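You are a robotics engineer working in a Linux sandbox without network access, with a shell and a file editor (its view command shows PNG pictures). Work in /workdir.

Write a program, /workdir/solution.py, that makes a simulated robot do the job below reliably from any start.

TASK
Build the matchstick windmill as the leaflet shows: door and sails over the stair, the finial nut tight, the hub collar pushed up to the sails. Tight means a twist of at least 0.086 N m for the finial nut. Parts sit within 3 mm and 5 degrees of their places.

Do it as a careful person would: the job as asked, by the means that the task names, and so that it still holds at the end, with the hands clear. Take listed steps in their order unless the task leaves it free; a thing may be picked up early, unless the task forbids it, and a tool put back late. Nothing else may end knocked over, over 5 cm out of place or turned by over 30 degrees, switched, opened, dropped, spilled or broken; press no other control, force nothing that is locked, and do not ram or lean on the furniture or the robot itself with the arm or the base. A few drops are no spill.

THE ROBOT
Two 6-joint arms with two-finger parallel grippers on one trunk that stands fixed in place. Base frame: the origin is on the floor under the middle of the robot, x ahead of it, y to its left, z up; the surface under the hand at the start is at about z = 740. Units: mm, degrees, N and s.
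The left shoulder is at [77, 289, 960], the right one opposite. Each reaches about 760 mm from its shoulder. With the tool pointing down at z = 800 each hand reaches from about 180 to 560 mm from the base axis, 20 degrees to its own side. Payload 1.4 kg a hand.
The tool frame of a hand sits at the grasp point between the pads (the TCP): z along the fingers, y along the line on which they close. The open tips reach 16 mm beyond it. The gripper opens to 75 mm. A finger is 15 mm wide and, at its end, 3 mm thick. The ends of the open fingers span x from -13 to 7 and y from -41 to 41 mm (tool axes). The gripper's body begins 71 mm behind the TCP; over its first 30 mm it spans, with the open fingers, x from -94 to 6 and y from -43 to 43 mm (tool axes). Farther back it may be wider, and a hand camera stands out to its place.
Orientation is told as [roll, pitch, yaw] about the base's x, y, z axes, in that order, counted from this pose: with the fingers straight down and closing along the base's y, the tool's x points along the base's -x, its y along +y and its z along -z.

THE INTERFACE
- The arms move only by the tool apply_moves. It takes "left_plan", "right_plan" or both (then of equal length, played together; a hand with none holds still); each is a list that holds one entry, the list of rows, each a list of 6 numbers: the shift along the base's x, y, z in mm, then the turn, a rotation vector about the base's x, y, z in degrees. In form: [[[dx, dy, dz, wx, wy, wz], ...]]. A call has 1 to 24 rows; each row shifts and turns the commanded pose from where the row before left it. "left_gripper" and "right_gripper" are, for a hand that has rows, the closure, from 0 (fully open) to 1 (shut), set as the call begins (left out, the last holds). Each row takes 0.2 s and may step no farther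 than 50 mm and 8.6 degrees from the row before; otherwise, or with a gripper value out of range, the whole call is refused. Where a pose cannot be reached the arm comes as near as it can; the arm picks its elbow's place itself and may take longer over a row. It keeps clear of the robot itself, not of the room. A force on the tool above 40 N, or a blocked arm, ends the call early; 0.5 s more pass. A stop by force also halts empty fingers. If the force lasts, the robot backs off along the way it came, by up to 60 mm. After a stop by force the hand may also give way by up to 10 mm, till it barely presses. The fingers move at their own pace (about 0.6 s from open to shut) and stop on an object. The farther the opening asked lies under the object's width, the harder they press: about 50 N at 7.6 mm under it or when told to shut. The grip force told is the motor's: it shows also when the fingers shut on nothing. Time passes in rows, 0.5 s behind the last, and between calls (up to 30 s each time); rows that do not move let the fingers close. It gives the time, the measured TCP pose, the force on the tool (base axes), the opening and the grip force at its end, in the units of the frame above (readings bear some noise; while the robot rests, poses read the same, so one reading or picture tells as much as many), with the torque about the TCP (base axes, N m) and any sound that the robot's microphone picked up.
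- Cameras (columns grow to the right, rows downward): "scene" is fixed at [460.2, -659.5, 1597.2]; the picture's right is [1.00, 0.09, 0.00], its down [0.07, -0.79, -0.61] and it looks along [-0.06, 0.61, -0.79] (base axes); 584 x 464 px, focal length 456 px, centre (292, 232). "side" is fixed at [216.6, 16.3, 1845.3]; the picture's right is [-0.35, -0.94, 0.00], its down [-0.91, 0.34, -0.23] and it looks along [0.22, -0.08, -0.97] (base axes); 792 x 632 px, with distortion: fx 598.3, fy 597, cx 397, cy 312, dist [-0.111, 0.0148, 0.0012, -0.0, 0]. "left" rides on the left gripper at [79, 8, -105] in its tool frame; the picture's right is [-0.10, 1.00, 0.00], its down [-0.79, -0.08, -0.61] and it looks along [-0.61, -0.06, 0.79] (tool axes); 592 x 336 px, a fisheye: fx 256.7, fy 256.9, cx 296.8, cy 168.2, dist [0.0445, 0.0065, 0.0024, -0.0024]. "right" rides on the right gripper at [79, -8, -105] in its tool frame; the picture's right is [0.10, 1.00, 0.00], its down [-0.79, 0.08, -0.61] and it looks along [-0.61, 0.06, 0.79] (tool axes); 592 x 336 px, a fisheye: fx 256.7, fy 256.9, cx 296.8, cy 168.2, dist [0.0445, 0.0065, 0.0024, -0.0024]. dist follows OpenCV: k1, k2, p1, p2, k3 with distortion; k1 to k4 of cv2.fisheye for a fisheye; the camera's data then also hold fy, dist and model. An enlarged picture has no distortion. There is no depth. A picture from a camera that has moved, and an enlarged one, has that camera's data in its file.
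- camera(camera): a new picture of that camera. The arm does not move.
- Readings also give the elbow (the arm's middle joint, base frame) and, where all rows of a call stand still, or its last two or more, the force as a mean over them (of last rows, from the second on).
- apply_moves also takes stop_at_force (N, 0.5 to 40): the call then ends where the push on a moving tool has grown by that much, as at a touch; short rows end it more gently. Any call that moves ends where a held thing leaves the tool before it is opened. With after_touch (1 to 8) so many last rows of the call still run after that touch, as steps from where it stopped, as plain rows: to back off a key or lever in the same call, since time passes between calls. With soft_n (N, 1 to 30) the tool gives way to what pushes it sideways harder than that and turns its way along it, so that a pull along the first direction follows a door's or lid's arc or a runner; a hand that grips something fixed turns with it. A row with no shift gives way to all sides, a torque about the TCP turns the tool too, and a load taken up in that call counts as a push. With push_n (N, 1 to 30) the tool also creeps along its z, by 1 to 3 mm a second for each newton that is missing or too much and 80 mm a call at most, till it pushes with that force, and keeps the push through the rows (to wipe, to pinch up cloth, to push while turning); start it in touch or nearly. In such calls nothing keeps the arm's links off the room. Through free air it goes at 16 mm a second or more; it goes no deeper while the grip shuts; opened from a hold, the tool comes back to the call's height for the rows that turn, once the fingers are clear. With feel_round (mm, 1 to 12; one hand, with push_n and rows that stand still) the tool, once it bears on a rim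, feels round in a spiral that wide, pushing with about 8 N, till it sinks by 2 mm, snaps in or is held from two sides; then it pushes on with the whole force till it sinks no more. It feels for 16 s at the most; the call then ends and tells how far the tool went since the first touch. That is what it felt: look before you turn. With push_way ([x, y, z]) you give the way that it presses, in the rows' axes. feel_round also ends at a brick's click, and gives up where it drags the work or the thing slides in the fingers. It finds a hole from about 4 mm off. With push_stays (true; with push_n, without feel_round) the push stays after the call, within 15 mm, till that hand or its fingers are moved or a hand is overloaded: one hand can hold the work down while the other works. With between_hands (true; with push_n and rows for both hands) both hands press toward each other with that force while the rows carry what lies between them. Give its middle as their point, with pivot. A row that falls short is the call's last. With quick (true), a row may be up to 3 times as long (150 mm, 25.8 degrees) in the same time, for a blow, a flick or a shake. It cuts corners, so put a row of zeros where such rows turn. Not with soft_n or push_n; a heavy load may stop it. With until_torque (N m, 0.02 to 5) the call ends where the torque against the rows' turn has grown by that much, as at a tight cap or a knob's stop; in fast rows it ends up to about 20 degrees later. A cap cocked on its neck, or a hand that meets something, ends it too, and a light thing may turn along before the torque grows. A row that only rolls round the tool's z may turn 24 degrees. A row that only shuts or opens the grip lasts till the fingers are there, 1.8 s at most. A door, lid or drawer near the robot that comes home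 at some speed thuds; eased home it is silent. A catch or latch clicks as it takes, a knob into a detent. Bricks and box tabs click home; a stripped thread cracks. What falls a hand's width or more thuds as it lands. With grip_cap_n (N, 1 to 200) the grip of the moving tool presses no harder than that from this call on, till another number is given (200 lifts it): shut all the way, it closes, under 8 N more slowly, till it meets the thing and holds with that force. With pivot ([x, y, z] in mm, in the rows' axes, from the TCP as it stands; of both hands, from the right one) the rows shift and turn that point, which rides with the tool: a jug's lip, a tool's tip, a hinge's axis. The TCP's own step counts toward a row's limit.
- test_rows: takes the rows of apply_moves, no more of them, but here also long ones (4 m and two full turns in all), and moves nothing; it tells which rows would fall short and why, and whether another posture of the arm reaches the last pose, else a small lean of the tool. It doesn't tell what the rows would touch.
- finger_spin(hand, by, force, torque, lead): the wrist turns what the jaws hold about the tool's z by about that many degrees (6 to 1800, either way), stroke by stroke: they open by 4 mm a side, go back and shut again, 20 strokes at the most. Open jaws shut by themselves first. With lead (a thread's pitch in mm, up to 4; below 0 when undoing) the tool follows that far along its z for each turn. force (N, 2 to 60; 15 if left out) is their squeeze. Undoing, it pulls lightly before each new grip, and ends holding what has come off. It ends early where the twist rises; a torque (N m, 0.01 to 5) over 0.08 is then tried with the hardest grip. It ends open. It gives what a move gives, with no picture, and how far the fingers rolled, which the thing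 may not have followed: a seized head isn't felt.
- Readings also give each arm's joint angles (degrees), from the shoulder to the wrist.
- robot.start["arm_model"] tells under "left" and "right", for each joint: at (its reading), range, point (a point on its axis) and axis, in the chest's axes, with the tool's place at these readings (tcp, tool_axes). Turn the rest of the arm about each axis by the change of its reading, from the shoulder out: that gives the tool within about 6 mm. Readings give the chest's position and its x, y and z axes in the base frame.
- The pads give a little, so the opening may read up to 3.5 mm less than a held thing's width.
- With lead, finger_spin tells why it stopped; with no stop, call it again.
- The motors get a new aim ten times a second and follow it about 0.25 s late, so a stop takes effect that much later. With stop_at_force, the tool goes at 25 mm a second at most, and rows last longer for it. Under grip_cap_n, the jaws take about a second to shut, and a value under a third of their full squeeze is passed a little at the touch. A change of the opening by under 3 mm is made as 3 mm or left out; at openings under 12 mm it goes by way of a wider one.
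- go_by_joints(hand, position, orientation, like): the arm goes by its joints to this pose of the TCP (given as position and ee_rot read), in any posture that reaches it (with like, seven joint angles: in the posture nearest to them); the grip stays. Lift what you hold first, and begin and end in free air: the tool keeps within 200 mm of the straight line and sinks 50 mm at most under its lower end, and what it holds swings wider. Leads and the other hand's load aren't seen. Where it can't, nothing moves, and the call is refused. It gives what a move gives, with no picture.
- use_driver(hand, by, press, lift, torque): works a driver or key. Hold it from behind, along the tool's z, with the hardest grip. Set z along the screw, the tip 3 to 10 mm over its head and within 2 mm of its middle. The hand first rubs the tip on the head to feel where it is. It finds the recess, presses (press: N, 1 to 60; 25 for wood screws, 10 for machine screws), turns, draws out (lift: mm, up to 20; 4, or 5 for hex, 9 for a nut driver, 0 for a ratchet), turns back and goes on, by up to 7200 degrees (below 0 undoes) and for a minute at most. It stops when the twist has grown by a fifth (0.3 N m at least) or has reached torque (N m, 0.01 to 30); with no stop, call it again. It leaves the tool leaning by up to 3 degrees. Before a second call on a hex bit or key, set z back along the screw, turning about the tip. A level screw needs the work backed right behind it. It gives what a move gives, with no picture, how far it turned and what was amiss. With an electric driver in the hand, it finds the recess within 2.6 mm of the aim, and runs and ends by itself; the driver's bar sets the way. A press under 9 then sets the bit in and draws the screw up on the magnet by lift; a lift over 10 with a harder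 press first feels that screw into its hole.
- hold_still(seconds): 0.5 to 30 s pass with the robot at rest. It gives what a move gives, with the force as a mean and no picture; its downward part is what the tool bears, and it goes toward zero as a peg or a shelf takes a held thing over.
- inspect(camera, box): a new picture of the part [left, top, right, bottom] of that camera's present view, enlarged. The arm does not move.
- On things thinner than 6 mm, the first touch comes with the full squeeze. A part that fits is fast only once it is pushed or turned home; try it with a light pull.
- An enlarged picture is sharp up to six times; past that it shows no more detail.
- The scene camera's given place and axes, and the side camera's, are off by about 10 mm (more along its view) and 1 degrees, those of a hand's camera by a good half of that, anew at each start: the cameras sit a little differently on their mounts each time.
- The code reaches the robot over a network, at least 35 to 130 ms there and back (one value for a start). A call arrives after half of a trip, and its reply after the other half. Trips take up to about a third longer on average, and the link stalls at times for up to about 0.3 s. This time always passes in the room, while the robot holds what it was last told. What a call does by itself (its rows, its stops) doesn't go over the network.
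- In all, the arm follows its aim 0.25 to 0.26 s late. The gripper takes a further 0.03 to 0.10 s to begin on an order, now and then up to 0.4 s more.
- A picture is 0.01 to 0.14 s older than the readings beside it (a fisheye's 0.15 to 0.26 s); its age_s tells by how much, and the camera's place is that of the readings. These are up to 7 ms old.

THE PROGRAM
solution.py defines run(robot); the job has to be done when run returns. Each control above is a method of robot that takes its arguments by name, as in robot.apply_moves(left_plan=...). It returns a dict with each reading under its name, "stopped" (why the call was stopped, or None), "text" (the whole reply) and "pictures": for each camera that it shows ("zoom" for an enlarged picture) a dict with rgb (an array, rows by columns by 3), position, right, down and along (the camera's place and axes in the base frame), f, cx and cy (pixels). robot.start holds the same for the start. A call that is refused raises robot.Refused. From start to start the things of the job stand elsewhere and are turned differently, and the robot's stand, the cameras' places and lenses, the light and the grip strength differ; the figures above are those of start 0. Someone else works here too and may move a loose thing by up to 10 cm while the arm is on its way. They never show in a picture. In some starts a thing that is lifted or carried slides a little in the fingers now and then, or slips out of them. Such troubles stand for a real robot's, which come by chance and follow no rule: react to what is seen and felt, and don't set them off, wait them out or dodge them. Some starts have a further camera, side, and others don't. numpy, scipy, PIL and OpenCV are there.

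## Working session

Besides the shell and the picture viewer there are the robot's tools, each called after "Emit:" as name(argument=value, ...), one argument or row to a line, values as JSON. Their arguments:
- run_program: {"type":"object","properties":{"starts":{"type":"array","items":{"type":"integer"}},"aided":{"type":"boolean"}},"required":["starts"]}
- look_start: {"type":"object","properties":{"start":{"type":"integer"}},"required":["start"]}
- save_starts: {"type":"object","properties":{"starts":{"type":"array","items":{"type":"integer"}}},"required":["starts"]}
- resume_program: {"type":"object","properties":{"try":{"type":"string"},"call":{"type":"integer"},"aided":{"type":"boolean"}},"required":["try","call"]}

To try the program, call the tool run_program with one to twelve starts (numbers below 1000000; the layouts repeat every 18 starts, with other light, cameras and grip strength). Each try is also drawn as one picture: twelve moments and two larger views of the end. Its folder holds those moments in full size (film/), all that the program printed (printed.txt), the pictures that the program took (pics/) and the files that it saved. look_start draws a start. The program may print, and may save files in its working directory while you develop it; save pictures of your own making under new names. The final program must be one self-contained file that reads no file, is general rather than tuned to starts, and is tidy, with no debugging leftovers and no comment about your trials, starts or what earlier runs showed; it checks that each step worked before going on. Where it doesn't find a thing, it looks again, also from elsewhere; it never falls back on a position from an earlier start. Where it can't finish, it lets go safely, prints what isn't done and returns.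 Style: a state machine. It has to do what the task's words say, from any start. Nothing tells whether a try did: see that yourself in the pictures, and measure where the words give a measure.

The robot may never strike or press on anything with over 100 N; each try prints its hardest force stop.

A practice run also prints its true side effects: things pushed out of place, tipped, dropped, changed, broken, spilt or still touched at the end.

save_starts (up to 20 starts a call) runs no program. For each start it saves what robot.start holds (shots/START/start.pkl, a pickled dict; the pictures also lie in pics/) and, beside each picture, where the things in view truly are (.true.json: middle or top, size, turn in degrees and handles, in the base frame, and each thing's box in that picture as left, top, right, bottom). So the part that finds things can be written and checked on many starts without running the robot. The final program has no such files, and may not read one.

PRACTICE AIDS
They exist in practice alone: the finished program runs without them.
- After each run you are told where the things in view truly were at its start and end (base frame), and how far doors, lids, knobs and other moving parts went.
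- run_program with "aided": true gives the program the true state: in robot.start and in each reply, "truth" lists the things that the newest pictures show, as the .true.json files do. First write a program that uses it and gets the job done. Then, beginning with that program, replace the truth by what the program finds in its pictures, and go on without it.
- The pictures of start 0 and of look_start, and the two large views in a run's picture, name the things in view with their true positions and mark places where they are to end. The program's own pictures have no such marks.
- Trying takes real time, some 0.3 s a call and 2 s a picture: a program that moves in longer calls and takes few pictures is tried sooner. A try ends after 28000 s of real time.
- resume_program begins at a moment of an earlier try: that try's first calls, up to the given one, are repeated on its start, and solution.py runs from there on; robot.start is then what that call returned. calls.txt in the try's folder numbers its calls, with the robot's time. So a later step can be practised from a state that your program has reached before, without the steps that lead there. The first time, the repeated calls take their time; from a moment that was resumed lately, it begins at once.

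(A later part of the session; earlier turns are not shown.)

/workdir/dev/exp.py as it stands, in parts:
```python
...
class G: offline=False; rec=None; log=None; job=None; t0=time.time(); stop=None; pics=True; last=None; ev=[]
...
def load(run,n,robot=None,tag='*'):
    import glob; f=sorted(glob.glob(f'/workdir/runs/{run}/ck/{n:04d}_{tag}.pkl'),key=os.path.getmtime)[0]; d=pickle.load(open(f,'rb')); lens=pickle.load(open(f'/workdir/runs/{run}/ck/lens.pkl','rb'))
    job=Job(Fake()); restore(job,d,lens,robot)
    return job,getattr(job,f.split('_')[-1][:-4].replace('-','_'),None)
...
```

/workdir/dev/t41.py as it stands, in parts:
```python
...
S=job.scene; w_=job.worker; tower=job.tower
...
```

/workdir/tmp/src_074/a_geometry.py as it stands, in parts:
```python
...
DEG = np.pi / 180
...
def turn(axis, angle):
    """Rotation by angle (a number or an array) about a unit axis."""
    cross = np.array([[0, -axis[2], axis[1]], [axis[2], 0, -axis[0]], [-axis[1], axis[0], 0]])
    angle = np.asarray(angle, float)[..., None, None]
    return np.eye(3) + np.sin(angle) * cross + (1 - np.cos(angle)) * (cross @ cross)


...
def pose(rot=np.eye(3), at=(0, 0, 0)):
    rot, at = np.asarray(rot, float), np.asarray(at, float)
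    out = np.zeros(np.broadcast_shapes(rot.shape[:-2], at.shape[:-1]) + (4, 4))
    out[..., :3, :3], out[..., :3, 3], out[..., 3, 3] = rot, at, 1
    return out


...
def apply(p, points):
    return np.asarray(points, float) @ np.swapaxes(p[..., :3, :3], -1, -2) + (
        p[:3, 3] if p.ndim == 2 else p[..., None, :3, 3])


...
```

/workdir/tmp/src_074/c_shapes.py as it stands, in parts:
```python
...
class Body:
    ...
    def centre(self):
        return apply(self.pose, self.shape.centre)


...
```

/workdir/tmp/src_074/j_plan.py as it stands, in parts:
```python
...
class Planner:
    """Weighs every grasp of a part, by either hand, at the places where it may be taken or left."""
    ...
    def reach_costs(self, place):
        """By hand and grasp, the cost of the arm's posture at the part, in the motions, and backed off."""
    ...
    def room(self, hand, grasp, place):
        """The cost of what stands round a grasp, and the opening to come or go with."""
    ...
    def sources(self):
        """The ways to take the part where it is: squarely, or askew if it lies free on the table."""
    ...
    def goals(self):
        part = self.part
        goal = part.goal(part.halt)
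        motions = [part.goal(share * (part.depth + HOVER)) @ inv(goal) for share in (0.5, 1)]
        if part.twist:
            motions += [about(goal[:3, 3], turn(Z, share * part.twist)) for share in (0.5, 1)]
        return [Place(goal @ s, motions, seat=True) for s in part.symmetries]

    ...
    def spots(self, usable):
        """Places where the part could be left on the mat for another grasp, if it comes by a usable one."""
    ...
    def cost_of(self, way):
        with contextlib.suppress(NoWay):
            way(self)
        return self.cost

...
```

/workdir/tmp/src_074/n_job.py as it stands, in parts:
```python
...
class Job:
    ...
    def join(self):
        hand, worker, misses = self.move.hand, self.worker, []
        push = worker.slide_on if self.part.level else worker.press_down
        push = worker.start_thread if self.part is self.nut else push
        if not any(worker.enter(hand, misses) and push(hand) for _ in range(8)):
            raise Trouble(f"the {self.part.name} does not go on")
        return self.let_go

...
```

```bash
cd /workdir/dev; export OMP_NUM_THREADS=1 OPENBLAS_NUM_THREADS=1; cat > t317.py <<'E'
from exp import *
G.offline=True; G.pics=False
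job,_=load('065_start155',589,tag='plan'); S=job.scene; p=job.part
print(S.board.pose[:3,3],[(q.name,q.centre.round()) for q in S.parts if q.pose is not None and not q.built])
print([(r[2,:3].round(2),round(t/DEG,1)) for r,t in p.rests], collections.Counter(g.width for g in p.grasps))
flat=[r for r,t in p.rests if abs(r[2,1])>.9]
p.holder=None; p.in_holder=False; p.handled=True
off=S.board.pose[:3,3]-[474,230,752]
for r in flat:
  for yaw in range(0,360,45):
    p.pose=pose(turn(Z,yaw*DEG),np.array([350,147,752])+off)@r
    t=time.time(); pl=Planner(S,p); c=pl.cost_of(Planner.to_seat); m=Planner(S,p).cost_of(Planner.to_mat) if c==np.inf else 0
    print('up',r[2,1].round(),'z dir',p.pose[:2,2].round(1),'x dir',p.pose[:2,0].round(1),'%.1f'%c,''.join('LR'[h]+str(pl.grasps[g].width) for _,h,g in pl.legs),'mat %.1f'%m,'%.1fs'%(time.time()-t))
E
python3 t317.py; cat ../src/g_hand.py; cat ../runs/074_start317/pics/832_zoom.json
```

```text
[493.4 209.7 752. ] [('tail vane', array([ 563., -155.,  778.])), ('wind shaft', array([420.,  70., 760.])), ('red sail', array([549., -55., 764.])), ('hub collar', array([ 394., -160.,  763.]))]
[(array([-0.8,  0. ,  0.6]), np.float64(9.8)), (array([ 0., -1.,  0.]), np.float64(80.2)), (array([0., 1., 0.]), np.float64(80.2)), (array([1., 0., 0.]), np.float64(9.3)), (array([ 0.4,  0. , -0.9]), np.float64(7.8))] Counter({5: 144, 34: 56})
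up -1.0 z dir [0. 1.] x dir [1. 0.] inf  mat 10.6 2.2s
up -1.0 z dir [-0.7  0.7] x dir [0.7 0.7] inf  mat 10.6 2.1s
up -1.0 z dir [-1.  0.] x dir [0. 1.] inf  mat 10.6 2.1s
up -1.0 z dir [-0.7 -0.7] x dir [-0.7  0.7] inf  mat 10.6 2.4s
up -1.0 z dir [-0. -1.] x dir [-1.  0.] inf  mat 11.6 2.8s
up -1.0 z dir [ 0.7 -0.7] x dir [-0.7 -0.7] inf  mat 11.6 2.7s
up -1.0 z dir [ 1. -0.] x dir [-0. -1.] inf  mat 11.6 2.7s
up -1.0 z dir [0.7 0.7] x dir [ 0.7 -0.7] inf  mat 10.7 2.6s
up 1.0 z dir [ 0. -1.] x dir [1. 0.] inf  mat 11.6 2.4s
up 1.0 z dir [ 0.7 -0.7] x dir [0.7 0.7] inf  mat 11.6 2.6s
up 1.0 z dir [ 1. -0.] x dir [0. 1.] inf  mat 11.6 2.7s
up 1.0 z dir [0.7 0.7] x dir [-0.7  0.7] inf  mat 11.6 3.0s
up 1.0 z dir [0. 1.] x dir [-1.  0.] inf  mat 11.6 2.7s
up 1.0 z dir [-0.7  0.7] x dir [-0.7 -0.7] inf  mat 11.6 2.5s
up 1.0 z dir [-1.  0.] x dir [-0. -1.] inf  mat 11.6 2.3s
up 1.0 z dir [-0.7 -0.7] x dir [ 0.7 -0.7] inf  mat 11.6 2.5s
from f_space import *

# ----------------------------------------------------------------------------
# A hand: its moves against the joints' friction, its grip and its camera
# ----------------------------------------------------------------------------

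FULL_OPENING = 75.0
PAD = np.array([0.0, 0.0, 10.0])
# For each joint: its dead band by friction, the run-up that it needs, and how its stops scatter.
FRICTION = np.radians([0.35, 1.15, 0.7, 0.65, 0.65, 0.6])
RUN_UP = np.radians([0.6, 1.0, 1.0, 1.2, 0.9, 1.0])
SCATTER = np.radians([0.12, 0.35, 0.35, 0.17, 0.1, 0.2])
# How far it trails its command when it creeps down or up, and what share of a row's step comes on top.
TRAIL = np.radians([[-0.37, -0.62, -0.88, -0.68, -0.62, -0.48], [0.33, 0.72, 0.68, 0.48, 0.55, 0.48]])
DRAG = np.array([0.05, 0.45, 0.1, 0.4, 0.35, 0.35])


class Trouble(Exception):
    """A step did not work."""


class NoWay(Trouble):
    """An arm cannot get to a pose."""


class Stopped(Trouble):
    """A move ended early."""


class Load:
    """A part in a hand: the grasp that was meant, and the part's pose in the tool's frame."""

    def __init__(self, part, grasp, at):
        self.part, self.grasp, self.pose = part, grasp, at
        self.to_be_righted = False

    def right_by_mat(self):
        """Counts on the mat to turn the part back between the pads, as it is set down, to the angle that was meant."""
        turns = gaps(np.eye(4)[None], self.pose @ np.array(self.part.symmetries) @ self.grasp.tool)[:, 3:]
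        self.pose = about(PAD, turn(Y, -turns[norm(turns).argmin(), 1])) @ self.pose
        self.to_be_righted = True

    def centred(self):
        """The pose with the gripped faces flat on the pads and midway between them."""
        tools = self.pose @ np.array([grasp.tool for grasp in self.part.grasps])
        tool = tools[np.argmax(tools[:, 1, 1] - norm(tools[:, :3, 3]) / 2000)]
        flat = about(PAD, aligning(tool[:3, 1], Y))
        return shift(-(flat @ tool)[1, 3] * Y) @ flat @ self.pose

    def slip(self): return gap(self.centred() @ inv(self.pose) @ shift(PAD), shift(PAD))  #dev


@functools.lru_cache(200)
def gripper_shape(side, opening):
    """Each side has a shape of its own, by which its gripper is told from the other."""
    return Shape(finger_solids(opening) + [PALM], 3, traced=4)


def camera_pose(picture):
    u, _, v = np.linalg.svd(np.c_[picture["right"], picture["down"], picture["along"]])
    return pose(u @ v, picture["position"])


class Hand:
    """One arm with its gripper and camera. Poses are true ones unless they are called read."""

    def __init__(self, robot, name):
        self.robot, self.name, self.side = robot, name, SIDES[name]
        self.model, self.play = ArmModel(self.side), np.zeros(6)
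        self.read(robot.start)
        self.command, self.in_step = self.q.copy(), True
        self.trail = TRAIL.copy()
        self.lens = robot.start["pictures"][name]
        self.read_mount = inv(self.reading) @ camera_pose(self.lens)
        self.mount_error, self.mount_known = np.eye(4), False
        rgb = self.lens["rgb"].reshape(-1, 3) + 1.0
        rgb = rgb[rgb.max(1) > np.percentile(rgb.max(1), 35)]
        self.gain, self.balanced = 1 / np.median(rgb / rgb.mean(1, keepdims=True), 0), 0
        self.load = None

    def read(self, reply):
        angles = Rotation.from_euler("xyz", reply[f"{self.name}_ee_rot"], degrees=True)
        self.reading = pose(angles.as_matrix() @ DOWN, reply[f"{self.name}_position"])
        self.q = inverse(self.side, self.reading)
        self.opening = reply[f"{self.name}_grip_width"]
        self.force = np.array(reply[f"{self.name}_ft_force"])  #dev
        self.reply = reply

    @property
    def tool(self):
        return self.model.true(self.q, self.play)

    @property
    def mount(self):
        return self.mount_error @ self.read_mount

    def holds(self):
        """Whether the load is still between the fingers."""
        return self.load is not None and self.opening > max(self.load.grasp.width - 6, 0.8)

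    def bearing(self, point):
        """The heading from the shoulder toward a point."""
        return np.arctan2(*(point - shoulder(self.side))[1::-1])

    def gripper(self):
        return Body(gripper_shape(self.side, round(self.opening * 4) / 4), self.tool)

    def arm(self, q=None):
        """The beam and the arm's links, from the shoulder out."""
        stand, frames = self.model.ends(self.model.x)[0], links(self.side, self.q if q is None else q)
        return [Body(BEAM, stand @ shift(BEAM_MIDDLE))] + [Body(s, stand @ frames[k]) for k, s in LINK_SHAPES.items()]

    def outline(self):
        return [self.gripper()] + self.arm()[1:]

    # Moves

    def run(self, commands, **options):
        """Plays a list of joint commands, split where one is too long for a row."""
        steps = []
        for before, command in itertools.pairwise([self.command, *commands]):
            steps.extend(joint_line(self.side, before, command, 48))
        for first in range(0, len(steps), 24):
            chunk, before = np.array(steps[first:first + 24]), self.q
            tools = forward(self.side, np.vstack([self.command, chunk]))
            rows = gaps(tools[:-1], tools[1:]) / np.r_[1, 1, 1, DEG, DEG, DEG]
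            self.read(self.robot.apply_moves(**{f"{self.name}_plan": [rows.tolist()]}, **options))
            self.command = chunk[-1]
            self.track_backlash(before, chunk)
            if self.reply["stopped"]:
                self.command = self.q.copy()
                raise Stopped(f"the {self.name} arm was stopped: {self.reply['stopped']}")
            held_off = body_room(self.side, chunk).min() < 20 and np.abs(self.command - self.q)[3:].max() > 3.5 * DEG
            if held_off or "out of reach" in self.reply["text"]:
                self.reset()
                raise NoWay(f"the {self.name} arm fell short")

    def reset(self):
        """Sets the commanded pose outright, after a call that has left it somewhere near the hand."""
        self.command, before = self.q.copy(), self.q
        angles = Rotation.from_matrix(self.reading[:3, :3] @ DOWN).as_euler("xyz", degrees=True)
        try:
            self.read(self.robot.go_by_joints(hand=self.name, like=self.reply[f"{self.name}_joint angles"],
                                              position=self.reading[:3, 3].tolist(), orientation=angles.tolist()))
            self.in_step = True
        except self.robot.Refused:
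            self.in_step = False
        self.track_backlash(before, [self.command])

    def track_backlash(self, before, commands):
        motor = [before]
        for command in commands:
            motor.append(np.clip(motor[-1], command - self.trail[1], command - self.trail[0]))
        steps = np.diff(motor, axis=0)
        made, wanted = self.q - before, motor[-1] - before
        one_way = np.abs(steps).sum(0) < np.abs(wanted) + 0.1 * DEG
        for step in np.where(one_way, made / len(steps), steps):
            self.play = np.clip(self.play + step / ArmModel.BACKLASH, -1, 1)

    def follow(self, path, **options):
        """Goes through joint readings, leading each joint by as much as it trails."""
        way, run, commands = np.zeros(6), np.zeros(6), []
        for step, q in zip(np.diff([self.q, *path], axis=0), path):
            way, run = np.clip(way + step / (0.25 * FRICTION), -1, 1), np.where(run * step < 0, 0, run) + step
            drag = DRAG * np.clip(step, -DEG, DEG)
            commands.append(q + self.trail.mean(0) + way * np.diff(self.trail, axis=0)[0] / 2 + drag)
        self.run(commands, **options)
        for joint in np.flatnonzero((np.abs(run) > 2 * FRICTION) & (np.abs(step) < DEG)):
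            k, trailed = int(run[joint] > 0), (self.command - self.q - drag)[joint]
            self.trail[k, joint] += 0.08 * np.clip(trailed - self.trail[k, joint], -0.4 * DEG, 0.4 * DEG)

    def joints_along(self, tools):
        """Joint readings for a row of poses that begins where the hand is."""
        path, play = self.model.joints(tools, self.play), [self.play]
        for step in np.diff(np.vstack([self.q, path]), axis=0):
            play.append(np.clip(play[-1] + step / ArmModel.BACKLASH, -1, 1))
        return self.model.joints(tools, np.array(play[1:]))

    def glide(self, tool, step=6.0):
        """Goes straight to a pose, by step mm a row and more slowly at the end."""
        way = gap(self.tool, tool)
        near = moved(self.tool, way * max(1 - step / 3 / (norm(way[:3]) + 1e-6), 0))
        self.follow(self.joints_along(np.vstack([straight(self.tool, near, step), straight(near, tool, 1.1)])))

    def peck(self, point, spot, way, beyond):
        """Carries a point of the tool through a spot and some way beyond, by turning one joint alone."""
        driver, rate, rest = self.line_up(point, spot, way)
        command, length = rest.copy(), (spot - apply(self.tool, point)) @ way + beyond
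        command[driver] = self.q[driver] + rate * length + np.sign(rate) * FRICTION[driver] * 1.3
        self.run([*np.linspace(rest, command, 5), command])

    def line_up(self, point, spot, way, tolerance=0.45):
        """Sets two joints so that a turn of a third carries a point of the tool through a spot.

        A joint cannot make a small step, for it sticks and then slips; so it takes a run-up, from
        the side away from the work, until it happens to stop in the right place. Gives the third
        joint and its turn for a millimetre along way.
        """
        slopes = jacobian(self.side, self.q, apply(self.tool, point))[:3].T
        driver = int(np.argmax(np.abs(unit(slopes) @ way) - 0.1 * (norm(slopes) < 300) - (norm(slopes) < 120)))
        pair = list(max(itertools.combinations(np.delete(np.arange(5), driver), 2), key=lambda two: abs(
            np.linalg.det(unit(slopes[[driver, *two]]))) / (norm(slopes) * SCATTER)[list(two)].sum()))
        sides = np.where(slopes @ way > 0, 1.0, -1.0)
        rest, lead = self.q.copy(), FRICTION * 1.25
        for attempt in range(14):
            turns = np.zeros(6)
            for _ in range(2):
                reached = apply(self.model.true(self.q + turns, self.play), point)
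                turns[[driver] + pair] += np.linalg.solve(slopes[[driver] + pair].T, spot - reached)
            across = (slopes - np.outer(slopes @ way / (slopes[driver] @ way), slopes[driver])) * turns[:, None]
            if norm(across.sum(0)) < tolerance * (1 + attempt / 14):
                break
            moving = [j for j in pair if norm(across[j]) > 0.6 * tolerance] or pair
            play = np.where(np.isin(np.arange(6), moving), sides, self.play)
            wanted = self.q + turns + ArmModel.BACKLASH * (play - self.play)
            back, fore = rest.copy(), rest.copy()
            back[moving] = (wanted - sides * (RUN_UP + FRICTION))[moving]
            fore[moving] = (wanted + sides * lead)[moving]
            self.run([back, back, back, fore, fore])
            self.play[moving] = sides[moving]
            lead[moving] += 0.6 * (sides * (wanted - self.q))[moving]
            rest[moving] = (self.q + 0.3 * sides * FRICTION)[moving]
        return driver, 1 / (slopes[driver] @ way), rest

    def grip(self, opening, **options):
        closure = float(np.clip(1 - opening / FULL_OPENING, 0, 1))
        self.run([self.command], **{f"{self.name}_gripper": closure}, **options)

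    def squeeze(self, force):
        self.grip(0, grip_cap_n=force)
        if self.reply[f"{self.name}_grasp_force"] < 0.6 * force:
            self.run([self.command] * 3)

    def back_off(self, distance):
        self.glide(self.tool @ shift(0, 0, -distance))

    # The camera

    def picture(self, point, radius):
        """An enlarged view of a ball in the room."""
        lens, local = self.lens, apply(inv(self.tool @ self.mount), point)
        off = np.arctan2(norm(local[:2]), local[2])
        off *= 1 + sum(k * off ** (2 * n + 2) for n, k in enumerate(lens["dist"]))
        middle = unit(local[:2]) * off * lens["f"] + [lens["cx"], lens["cy"]]
        size = np.array(lens["rgb"].shape[1::-1])
        half = np.clip(np.arctan2(radius, norm(local)) * lens["f"], 50, size[1] / 2)
        middle = np.clip(middle, half, size - half)
        frame = np.r_[middle - half, middle + half].round().astype(int).tolist()
        picture = self.robot.inspect(camera=self.name, box=frame)["pictures"]["zoom"]
        mount = self.mount_error @ inv(self.reading) @ camera_pose(picture)
        mount[:3, 3] = self.mount[:3, 3]
        return View(picture, self.tool, mount, point, self.gain, [self.gripper(), *self.arm()[:3]])
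{"position": [111.0, 240.1, 1039.8], "right": [-0.0502, 0.9058, -0.4209], "down": [0.442, 0.398, 0.8039], "along": [0.8956, -0.1457, -0.4203], "f": 660.6, "cx": 295.2, "cy": 523.2, "age_s": 0.175}
```

```bash
cd /workdir/dev; export OMP_NUM_THREADS=1 OPENBLAS_NUM_THREADS=1; grep -l "plan tail vane" ../runs/0[5-7]*/log.txt | while read f; do d=$(dirname $f); s=${d##*start}; echo -n "$(basename $d):L$((s%18)):$(grep -m1 '== plan tail vane' $f | cut -d' ' -f1) "; done; echo; cat > t317b.py <<'E'
from exp import *
G.offline=True; G.pics=False
job,_=load('065_start155',589,tag='plan'); S=job.scene; p=job.part
flat=[r for r,t in p.rests if abs(r[2,1])>.9]
p.holder=None; p.in_holder=False; p.handled=True
off=S.board.pose[:3,3]-[474,230,752]
p.pose=pose(turn(Z,180*DEG),np.array([350,147,752])+off)@flat[0]
pl=Planner(S,p); W=np.array([g.width for g in p.grasps])
def feas(places,idx):
    out={}
    for P in places:
        c=pl.reach_costs(P)
        for h in (0,1):
            for g in idx:
                if np.isfinite(c[h,g]) and out.get(g,(np.inf,))[0]>c[h,g]+3:
                    r=pl.room(S.hands[h],p.grasps[g],P)[0]+c[h,g]
                    out[g]=min(out.get(g,(np.inf,'-')),(round(r,1),'LR'[h]))
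    return out
idx=np.flatnonzero(W>8)
src=feas(pl.sources(),idx); go=feas(pl.goals(),idx); sp=pl.spots(W>8)
ups=sorted({tuple(s.pose[2,:3].round(1)) for s in sp if abs(s.pose[2,1])<.5}); print(ups)
R=[feas([s for s in sp if tuple(s.pose[2,:3].round(1))==u][:60],[g for g in idx if src.get(g,(np.inf,))[0]<np.inf]) for u in ups]
for g in idx:
    if g in src: T=p.grasps[g].tool; print(g,'z',T[:3,2].round(2).tolist(),'x',T[:3,0].round(1),'tip',apply(T,(0,0,16)),'c%.1f'%p.grasps[g].cost,'src %.1f %s'%src[g],'goal',go.get(g) and '%.1f %s'%go[g],[r.get(g) and '%.1f'%r[g][0] for r in R])
E
python3 t317b.py; grep -n "FINGER\b" -A6 ../src/d_kit.py | head -50; cat ../src/f_space.py | sed -n 1,104p
```

```text
050_start48:L12:670 050_start49:L13:606 050_start50:L14:731 050_start51:L15:627 050_start52:L16:597 050_start53:L17:541 052_start54:L0:604 052_start56:L2:697 052_start58:L4:575 052_start59:L5:591 052_start63:L9:583 053_start55:L1:633 053_start57:L3:672 053_start61:L7:692 053_start64:L10:704 053_start65:L11:688 053_start78:L6:798 055_start67:L13:601 055_start68:L14:643 055_start70:L16:723 055_start71:L17:659 055_start79:L7:622 055_start81:L9:627 055_start82:L10:646 056_start75:L3:716 061_start100:L10:740 061_start111:L3:615 061_start85:L13:604 061_start86:L14:738 061_start89:L17:593 061_start90:L0:581 061_start96:L6:615 061_start97:L7:695 061_start99:L9:593 065_start137:L11:731 065_start155:L11:589 065_start173:L11:596 071_start300:L12:672 072_start300:L12:680 073_start300:L12:680 
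[(np.float64(-0.8), np.float64(0.0), np.float64(0.6)), (np.float64(0.4), np.float64(0.0), np.float64(-0.9)), (np.float64(1.0), np.float64(0.0), np.float64(0.0))]
144 z [0.0, 0.17, 0.98] x [ 0.   1.  -0.2] tip [ 9.5 -3.5 39.5] c10.4 src inf - goal None [None, None, None]
145 z [0.0, 0.34, 0.94] x [ 0.   0.9 -0.3] tip [ 9.5 -3.5 38.5] c11.7 src inf - goal None [None, None, None]
146 z [0.0, 0.5, 0.87] x [ 0.   0.9 -0.5] tip [ 9.5 -2.5 37.5] c11.6 src inf - goal None [None, None, None]
147 z [0.0, 0.87, 0.5] x [ 0.   0.5 -0.9] tip [ 9.5 -0.5 36.5] c11.9 src 0.9 L goal None [None, None, None]
148 z [0.0, 0.94, 0.34] x [ 0.   0.3 -0.9] tip [ 9.5  0.5 33.5] c11.3 src 0.9 L goal None [None, None, None]
149 z [0.0, 0.98, 0.17] x [ 0.   0.2 -1. ] tip [ 9.5  1.5 32.5] c10.4 src 0.9 L goal inf - [None, None, None]
150 z [0.0, 1.0, 0.0] x [ 0.  0. -1.] tip [ 9.5  2.5 30.5] c9.8 src 0.9 L goal inf - [None, None, None]
151 z [0.0, 0.98, -0.17] x [-0.  -0.2 -1. ] tip [ 9.5  1.5 30.5] c10.0 src 1.0 L goal None [None, None, None]
152 z [0.0, 0.94, -0.34] x [-0.  -0.3 -0.9] tip [ 9.5 -0.5 28.5] c11.1 src inf - goal None [None, None, None]
153 z [0.0, 0.87, -0.5] x [-0.  -0.5 -0.9] tip [ 9.5 -1.5 25.5] c11.1 src inf - goal None [None, None, None]
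154 z [0.0, 0.77, -0.64] x [-0.  -0.6 -0.8] tip [ 9.5 -2.5 24.5] c10.7 src inf - goal None [None, None, None]
155 z [0.0, 0.64, -0.77] x [-0.  -0.8 -0.6] tip [ 9.5 -3.5 21.5] c9.8 src inf - goal None [None, None, None]
185 z [-0.0, 0.17, -0.98] x [-0.   1.   0.2] tip [ 9.5 -3.5 26.5] c10.4 src inf - goal None [None, None, None]
186 z [-0.0, 0.34, -0.94] x [-0.   0.9  0.3] tip [ 9.5 -3.5 27.5] c11.7 src inf - goal None [None, None, None]
187 z [-0.0, 0.5, -0.87] x [-0.   0.9  0.5] tip [ 9.5 -2.5 28.5] c11.6 src inf - goal None [None, None, None]
188 z [-0.0, 0.87, -0.5] x [-0.   0.5  0.9] tip [ 9.5 -0.5 29.5] c11.9 src 5.1 R goal None [None, None, None]
189 z [-0.0, 0.94, -0.34] x [-0.   0.3  0.9] tip [ 9.5  0.5 32.5] c11.3 src 3.0 R goal None [None, None, None]
190 z [-0.0, 0.98, -0.17] x [-0.   0.2  1. ] tip [ 9.5  1.5 32.5] c10.4 src 6.8 L goal None [None, None, None]
191 z [-0.0, 1.0, -0.0] x [-0.  0.  1.] tip [ 9.5  1.5 32.5] c9.8 src 3.8 L goal None [None, None, None]
192 z [-0.0, 0.98, 0.17] x [ 0.  -0.2  1. ] tip [ 9.5  1.5 37.5] c10.0 src 2.4 L goal None [None, None, None]
193 z [-0.0, 0.94, 0.34] x [ 0.  -0.3  0.9] tip [ 9.5 -0.5 37.5] c11.1 src 0.8 L goal None [None, None, None]
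194 z [-0.0, 0.87, 0.5] x [ 0.  -0.5  0.9] tip [ 9.5 -1.5 40.5] c11.1 src 0.6 L goal None [None, None, None]
195 z [-0.0, 0.77, 0.64] x [ 0.  -0.6  0.8] tip [ 9.5 -2.5 41.5] c10.7 src 29.8 L goal None [None, None, None]
196 z [-0.0, 0.64, 0.77] x [ 0.  -0.8  0.6] tip [ 9.5 -2.5 41.5] c9.8 src inf - goal None [None, None, None]
197 z [-0.0, 0.5, 0.87] x [ 0.  -0.9  0.5] tip [ 9.5 -3.5 41.5] c9.8 src inf - goal None [None, None, None]
198 z [-0.0, 0.34, 0.94] x [ 0.  -0.9  0.3] tip [ 9.5 -4.5 40.5] c9.8 src inf - goal None [None, None, None]
199 z [-0.0, 0.17, 0.98] x [ 0.  -1.   0.2] tip [ 9.5 -5.5 39.5] c9.8 src inf - goal None [None, None, None]
110:FINGER = [(16, -6.9, 0.05, 2.6), (-9.8, -27.7, 0.75, 7.0), (-45.8, -64.2, 3.8, 21.7), (-62, -64.2, 3.8, 21.7)]
111-PALM = box((-96, 8), 92, (-200, -58), BLACK)
112-
113-
114-def finger_solids(opening):
115-    return [(np.array([(x, sign * (opening / 2 + y), z) for z, back, inner, outer in pair
116-                       for x in (back, 6) for y in (inner, outer)]), BLACK)
117:            for pair in itertools.pairwise(FINGER) for sign in (-1, 1)]
from e_vision import *

# ----------------------------------------------------------------------------
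# Free space: the arm as a set of balls, and how far they keep from bodies
# ----------------------------------------------------------------------------


def finger_points():
    """Points on the finger that closes toward -y, as it stands when shut."""
    zs, backs, inners, outers = np.array(FINGER[::-1]).T
    points = []
    for z in (16, 13, 10, 6, 2, -3, -9, -16, -24, -33, -45, -60):
        back, inner, outer = (np.interp(z, zs, a) for a in (backs, inners, outers))
        count = int((6 - back) / (4.5 if z > -10 else 8 if z > -30 else 14)) + 2
        points += [(x, y, z) for x in np.linspace(back, 6, count) for y in (inner, outer)]
    points += [(6, np.interp(z, zs, inners), z) for z in (-12, -20, -28, -37, -41, -50, -55)]
    return np.array(points)


FINGER_POINTS = finger_points()
# x, y, z and radius, in the tool's frame, of the gripper's body and of the camera on its rod.
BODY_BALLS = np.array([(x, y, -84, 18) for x in (-82, -57, -32, -6) for y in (-32, -11, 11, 32)]
                      + [(-44, 0, z, 35) for z in (-115, -140, -165)]
                      + [(x, 0, -115, 10) for x in (0, 16, 32, 48, 64)]
                      + [(86, y, -114, 17) for y in (-8, 8)], float)
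# The same for the links behind the gripper, by the number of the link.
LINK_BALLS = {1: np.array([(0, 0, z, 45) for z in (130, 200, 264)], float),
              2: np.array([(x, 0, 55, 42) for x in (50, 100, 150, 200, 245)], float),
              3: np.array([(30, 0, 20, 38), (74, 0, 0, 36), (74, 0, 60, 44)], float)}
BEAM_MIDDLE, BEAM_SIZE = np.array([30.0, 0, 820]), np.array([272.0, 848, 64])
MAST_PLACE, MAST_RADIUS = np.array([-40.0, 0]), 36.0
# The beam that bears the arms, and the links by their numbers, as far as they may block a camera's view.
BEAM = Shape([box(*BEAM_SIZE + 14, BLACK)], 200)
LINK_SHAPES = {0: Shape([stack(8, [(-110, 96), (30, 96)], BLACK)], 200),
               1: Shape([stack(8, [(-30, 76), (300, 76)], BLACK)], 200),
               2: Shape([box((-45, 285), 86, (-30, 100), BLACK)], 200),
               3: Shape([box((0, 120), 90, (-40, 105), BLACK)], 200),
               6: Shape([box((0, 104), 44, (-135, -95), BLACK)], 200)}


def gripper_balls(opening):
    """The gripper in the tool's frame."""
    finger = np.vstack([np.c_[FINGER_POINTS, np.zeros(len(FINGER_POINTS))],
                        [(x, 13, -68, 13) for x in (-86, -64, -42, -20, -2)]]) + [0, opening / 2, 0, 0]
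    return np.vstack([finger, finger * [1, -1, 1, 1], BODY_BALLS])


def shape_balls(shape, at):
    """A carried shape, as points along its edges."""
    points = np.vstack([shape.corners, shape.edge_points[::3]])
    points = points[np.unique(np.round(points / 3), axis=0, return_index=True)[1]]
    return np.c_[apply(at, points), np.zeros(len(points))]


def link_balls(side, tools):
    """Centres and radii of the arm behind the gripper, for a stack of tool poses."""
    frames = links(side, inverse(side, tools))
    return (np.concatenate([apply(frames[k], balls[:, :3]) for k, balls in LINK_BALLS.items()], -2),
            np.concatenate([balls[:, 3] for balls in LINK_BALLS.values()]))


def body_room(side, q, opening=0.0):
    """How far a hand keeps from the beam that bears the arms, from the mast on it and from its own upper arm."""
    frames = links(side, q)
    fingers = [(x, sign * (opening / 2 + y), z, radius) for sign in (-1, 1)
               for x, y, z, radius in ((-3, 3, 6, 16), (-28, 7, -10, 19), (-64, 22, -46, 19))]
    balls = np.vstack([BODY_BALLS[[0, 3, 12, 15, 16, 18, -2, -1]], [(0, y, -70, 14) for y in (-50, 50)], fingers])
    wrist = np.vstack([LINK_BALLS[3], (0, 0, 0, 52)])
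    centres = np.concatenate([apply(frames[6], balls[:, :3]), apply(frames[3], wrist[:, :3])], -2)
    radii = np.r_[balls[:, 3], wrist[:, 3]]
    beam = norm(np.maximum(np.abs(centres - BEAM_MIDDLE) - BEAM_SIZE / 2, 0))
    mast = norm(centres[..., :2] - MAST_PLACE) - MAST_RADIUS
    arm = norm(centres[..., None, :] - apply(frames[1], np.outer([-50, 0, 50, 100, 150], Z))[..., None, :, :])
    return (np.min([beam, mast, arm.min(-1) - 40], 0) - radii).min(-1)


def clearance(centres, radii, bodies, enough=25.0):
    """For each of a stack of sets of balls, their least distance from the bodies, up to enough."""
    least = np.full(len(centres), float(enough))
    low, high = (centres - radii[:, None]).min(1) - enough, (centres + radii[:, None]).max(1) + enough
    for body in bodies:
        shape, corners = body.shape, apply(body.pose, body.shape.corners)
        sets = np.flatnonzero(((low < corners.max(0)) & (high > corners.min(0))).all(1))
        local = (centres[sets] - body.pose[:3, 3]) @ body.pose[:3, :3]
        outside = (np.abs(local - shape.centre) - (shape.high - shape.centre)).max(-1)
        which, ball = np.nonzero(outside < radii + least[sets, None])
        if len(which):
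            np.minimum.at(least, sets[which], shape.distance(local[which, ball]) - radii[ball])
    return least


def straight(start, end, step=4.0):
    """Poses along the straight way from one pose to another, without the first."""
    way = gap(start, end)
    count = int(np.ceil(max(norm(way[:3]) / step, norm(way[3:]) / DEG / step * 2.5, 1)))
    return np.array([moved(start, way * k / count) for k in range(1, count + 1)])


def joint_line(side, start, end, step):
    """Joint angles from start to end, without the first, about step mm and step / 6 degrees apart."""
    tools = forward(side, np.linspace(start, end, 7))
    ways = gaps(tools[:-1], tools[1:])
    longest = max(norm(ways[:, :3]).max(), norm(ways[:, 3:]).max() / DEG * 6) * 6
    return np.linspace(start, end, int(longest / step) + 2)[1:]
```

```bash
cd /workdir/dev; export OMP_NUM_THREADS=1 OPENBLAS_NUM_THREADS=1; cat ed.py; grep -n "def tool_axes" -A8 ../src/*.py; grep -n "^def cast" -A22 ../src/c_shapes.py; grep -n "def ground_solids" -A12 ../src/d_kit.py; grep -n "WOOD, \|^SHADES" -A1 ../src/[c-e]*.py | head -20; grep -n "^SHADES" -A22 ../src/*.py | cut -d- -f3- ; grep -n "def covered" -A14 ../src/e_vision.py; grep -n "^LOWEST\|^HIGHEST" ../src/b_arm.py
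```

```text
def path(f): return '/workdir/'+f if '.' in f else '/workdir/src/'+f+'.py'
def sub(f,a,b,c=1):
    f=path(f); s=open(f).read(); assert a in s,(f,a[:60]); open(f,'w').write(s.replace(a,b,c))
def between(f,a,b,new):
    f=path(f); s=open(f).read(); i=s.index(a); j=s.index(b,i+1) if b else len(s); open(f,'w').write(s[:i]+new+s[j:])
../src/a_geometry.py:128:def tool_axes(heading, lean, roll=0.0):
../src/a_geometry.py-129-    """Tool axes: fingers down, rolled, leant forward and turned to a heading."""
../src/a_geometry.py-130-    return turn(Z, heading) @ turn(Y, -np.asarray(lean)) @ DOWN @ turn(Z, roll)
106:def cast(eye, rays, bodies):
107-    """Range, material, surface normal and number of the body that each ray from an eye meets first."""
108-    depth, material = np.full(len(rays), np.inf), np.full(len(rays), OTHER)
109-    normal, number = np.zeros((len(rays), 3)), np.full(len(rays), -1)
110-    for k, body in enumerate(bodies):
111-        shape, rot = body.shape, body.pose[:3, :3]
112-        reach, plane = shape.cast((eye - body.pose[:3, 3]) @ rot, rays @ rot)
113-        nearer = reach < depth
114-        depth[nearer], number[nearer] = reach[nearer], k
115-        material[nearer] = shape.materials[shape.owner[plane[nearer]]]
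116-        normal[nearer] = shape.normals[plane[nearer]] @ rot.T
117-    return depth, material, normal, number
118-
119-
120-def box(xs, ys, zs, material):
121-    """A box; a single number stands for a width about zero."""
122-    spans = [(-s / 2, s / 2) if np.isscalar(s) else s for s in (xs, ys, zs)]
123-    return np.array(list(itertools.product(*spans)), float), material
124-
125-
126-def stack(sides, levels, material, at=(0, 0)):
127-    """A convex solid through regular polygons, given as (height, width across flats)."""
128-    angles = (np.arange(sides) + 0.5) * 2 * np.pi / sides
87:def ground_solids():
88-    solids = [box(*GROUND_SIZE[:2], (0, 12), GREEN), peg(12, at=(10, 0)), peg(12, 9, 7, at=(-30, 0))]
89-    for sign in (-1, 1):
90-        solids += [box((sign * 68.5, sign * 77.5), 82, (0, 8), BEECH),
91-                   box(96, (sign * 58.5, sign * 67.5), (0, 8), BEECH)]
92-    return solids
93-
94-
95-def board_solids():
96-    """The board with its mat, and the table round it; the origin is the middle of the mat."""
97-    return [box(*BOARD_SIZE, (-0.1, 0), MAT), box(*BOARD_SIZE, (-BOARD_THICKNESS, -0.1), RIM),
98-            box(900, 2000, (-40, -BOARD_THICKNESS), TABLE)]
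99-
../src/c_shapes.py:7:(WOOD, BROWN, RED, GREEN, BLUE, BRASS, STEEL, WHITE, DARK, BEECH, RIM, MAT, TABLE, BLACK,
../src/c_shapes.py-8- OTHER) = range(15)
--
../src/d_kit.py:12:    return stack(4, [(z, width), (z + height - 1, width), (z + height, width - 2)], WOOD, at)
../src/d_kit.py-13-
--
../src/e_vision.py:8:SHADES = {
../src/e_vision.py-9-    WOOD: [(45, 28, 14), (100, 68, 36), (170, 128, 78), (225, 190, 140), (248, 232, 190), (255, 252, 220),
../src/e_vision.py:8:SHADES = {
    WOOD: [(45, 28, 14), (100, 68, 36), (170, 128, 78), (225, 190, 140), (248, 232, 190), (255, 252, 220),
           (255, 255, 250)],
    BROWN: [(22, 10, 7), (55, 25, 15), (120, 65, 40), (195, 130, 95), (240, 165, 120)],
    RED: [(35, 6, 5), (90, 15, 12), (160, 40, 32), (215, 75, 62), (255, 110, 92)],
    GREEN: [(12, 22, 8), (40, 70, 25), (100, 140, 75), (150, 185, 125), (195, 235, 160), (232, 252, 200)],
    BLUE: [(8, 12, 35), (25, 40, 95), (70, 95, 165), (120, 145, 215), (155, 185, 255)],
    BRASS: [(45, 30, 8), (110, 80, 22), (190, 150, 60), (245, 215, 130), (255, 252, 165)],
    STEEL: [(70, 68, 66), (235, 233, 230)],
    WHITE: [(70, 66, 58), (150, 146, 138), (235, 232, 225), (255, 255, 252)],
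    DARK: [(5, 4, 4), (35, 26, 20)],
    BEECH: [(70, 48, 30), (150, 115, 80), (240, 205, 165), (255, 250, 225)],
    RIM: [(30, 22, 15), (75, 55, 38), (130, 105, 85)],
    MAT: [(35, 36, 39), (95, 97, 105), (165, 168, 182)],
    TABLE: [(70, 70, 71), (250, 250, 252), (255, 255, 255)],
    BLACK: [(5, 5, 5), (55, 55, 56)],
}
# Brightness and two colour differences, weighted by how much they tell.
OPPONENT = np.array([[0.1, 0.1, 0.1], [1.0, -1.0, 0.0], [0.35, 0.35, -0.7]], np.float32).T


def colour_costs():
    """A table, by colour in 64 steps a channel, of how unlike each material it is."""
125:    def covered(self, bodies):
126-        """Which pixels show some bodies."""
127-        mask = np.zeros(self.rgb.shape[:2], np.uint8)
128-        for body in bodies:
129-            for corners, _ in body.shape.solids:
130-                points = apply(body.pose, corners)
131-                ahead = self.local(points)[:, 2] - 10
132-                front, back = (a.ravel() for a in np.meshgrid(np.flatnonzero(ahead > 0), np.flatnonzero(ahead <= 0)))
133-                share = ahead[front] / (ahead[front] - ahead[back])
134-                cut = points[front] + (points[back] - points[front]) * share[:, None]
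135-                if (ahead > 0).any():
136-                    uv = self.project(np.vstack([points[ahead > 0], cut]))
137-                    cv2.fillConvexPoly(mask, cv2.convexHull(uv.round().astype(np.int32)), 1)
138-        return mask > 0
139-
8:LOWEST = np.radians([-148, -88, 14, -88, 2, -118])
9:HIGHEST = np.radians([173, 118, 175, 88, 178, 118])
```

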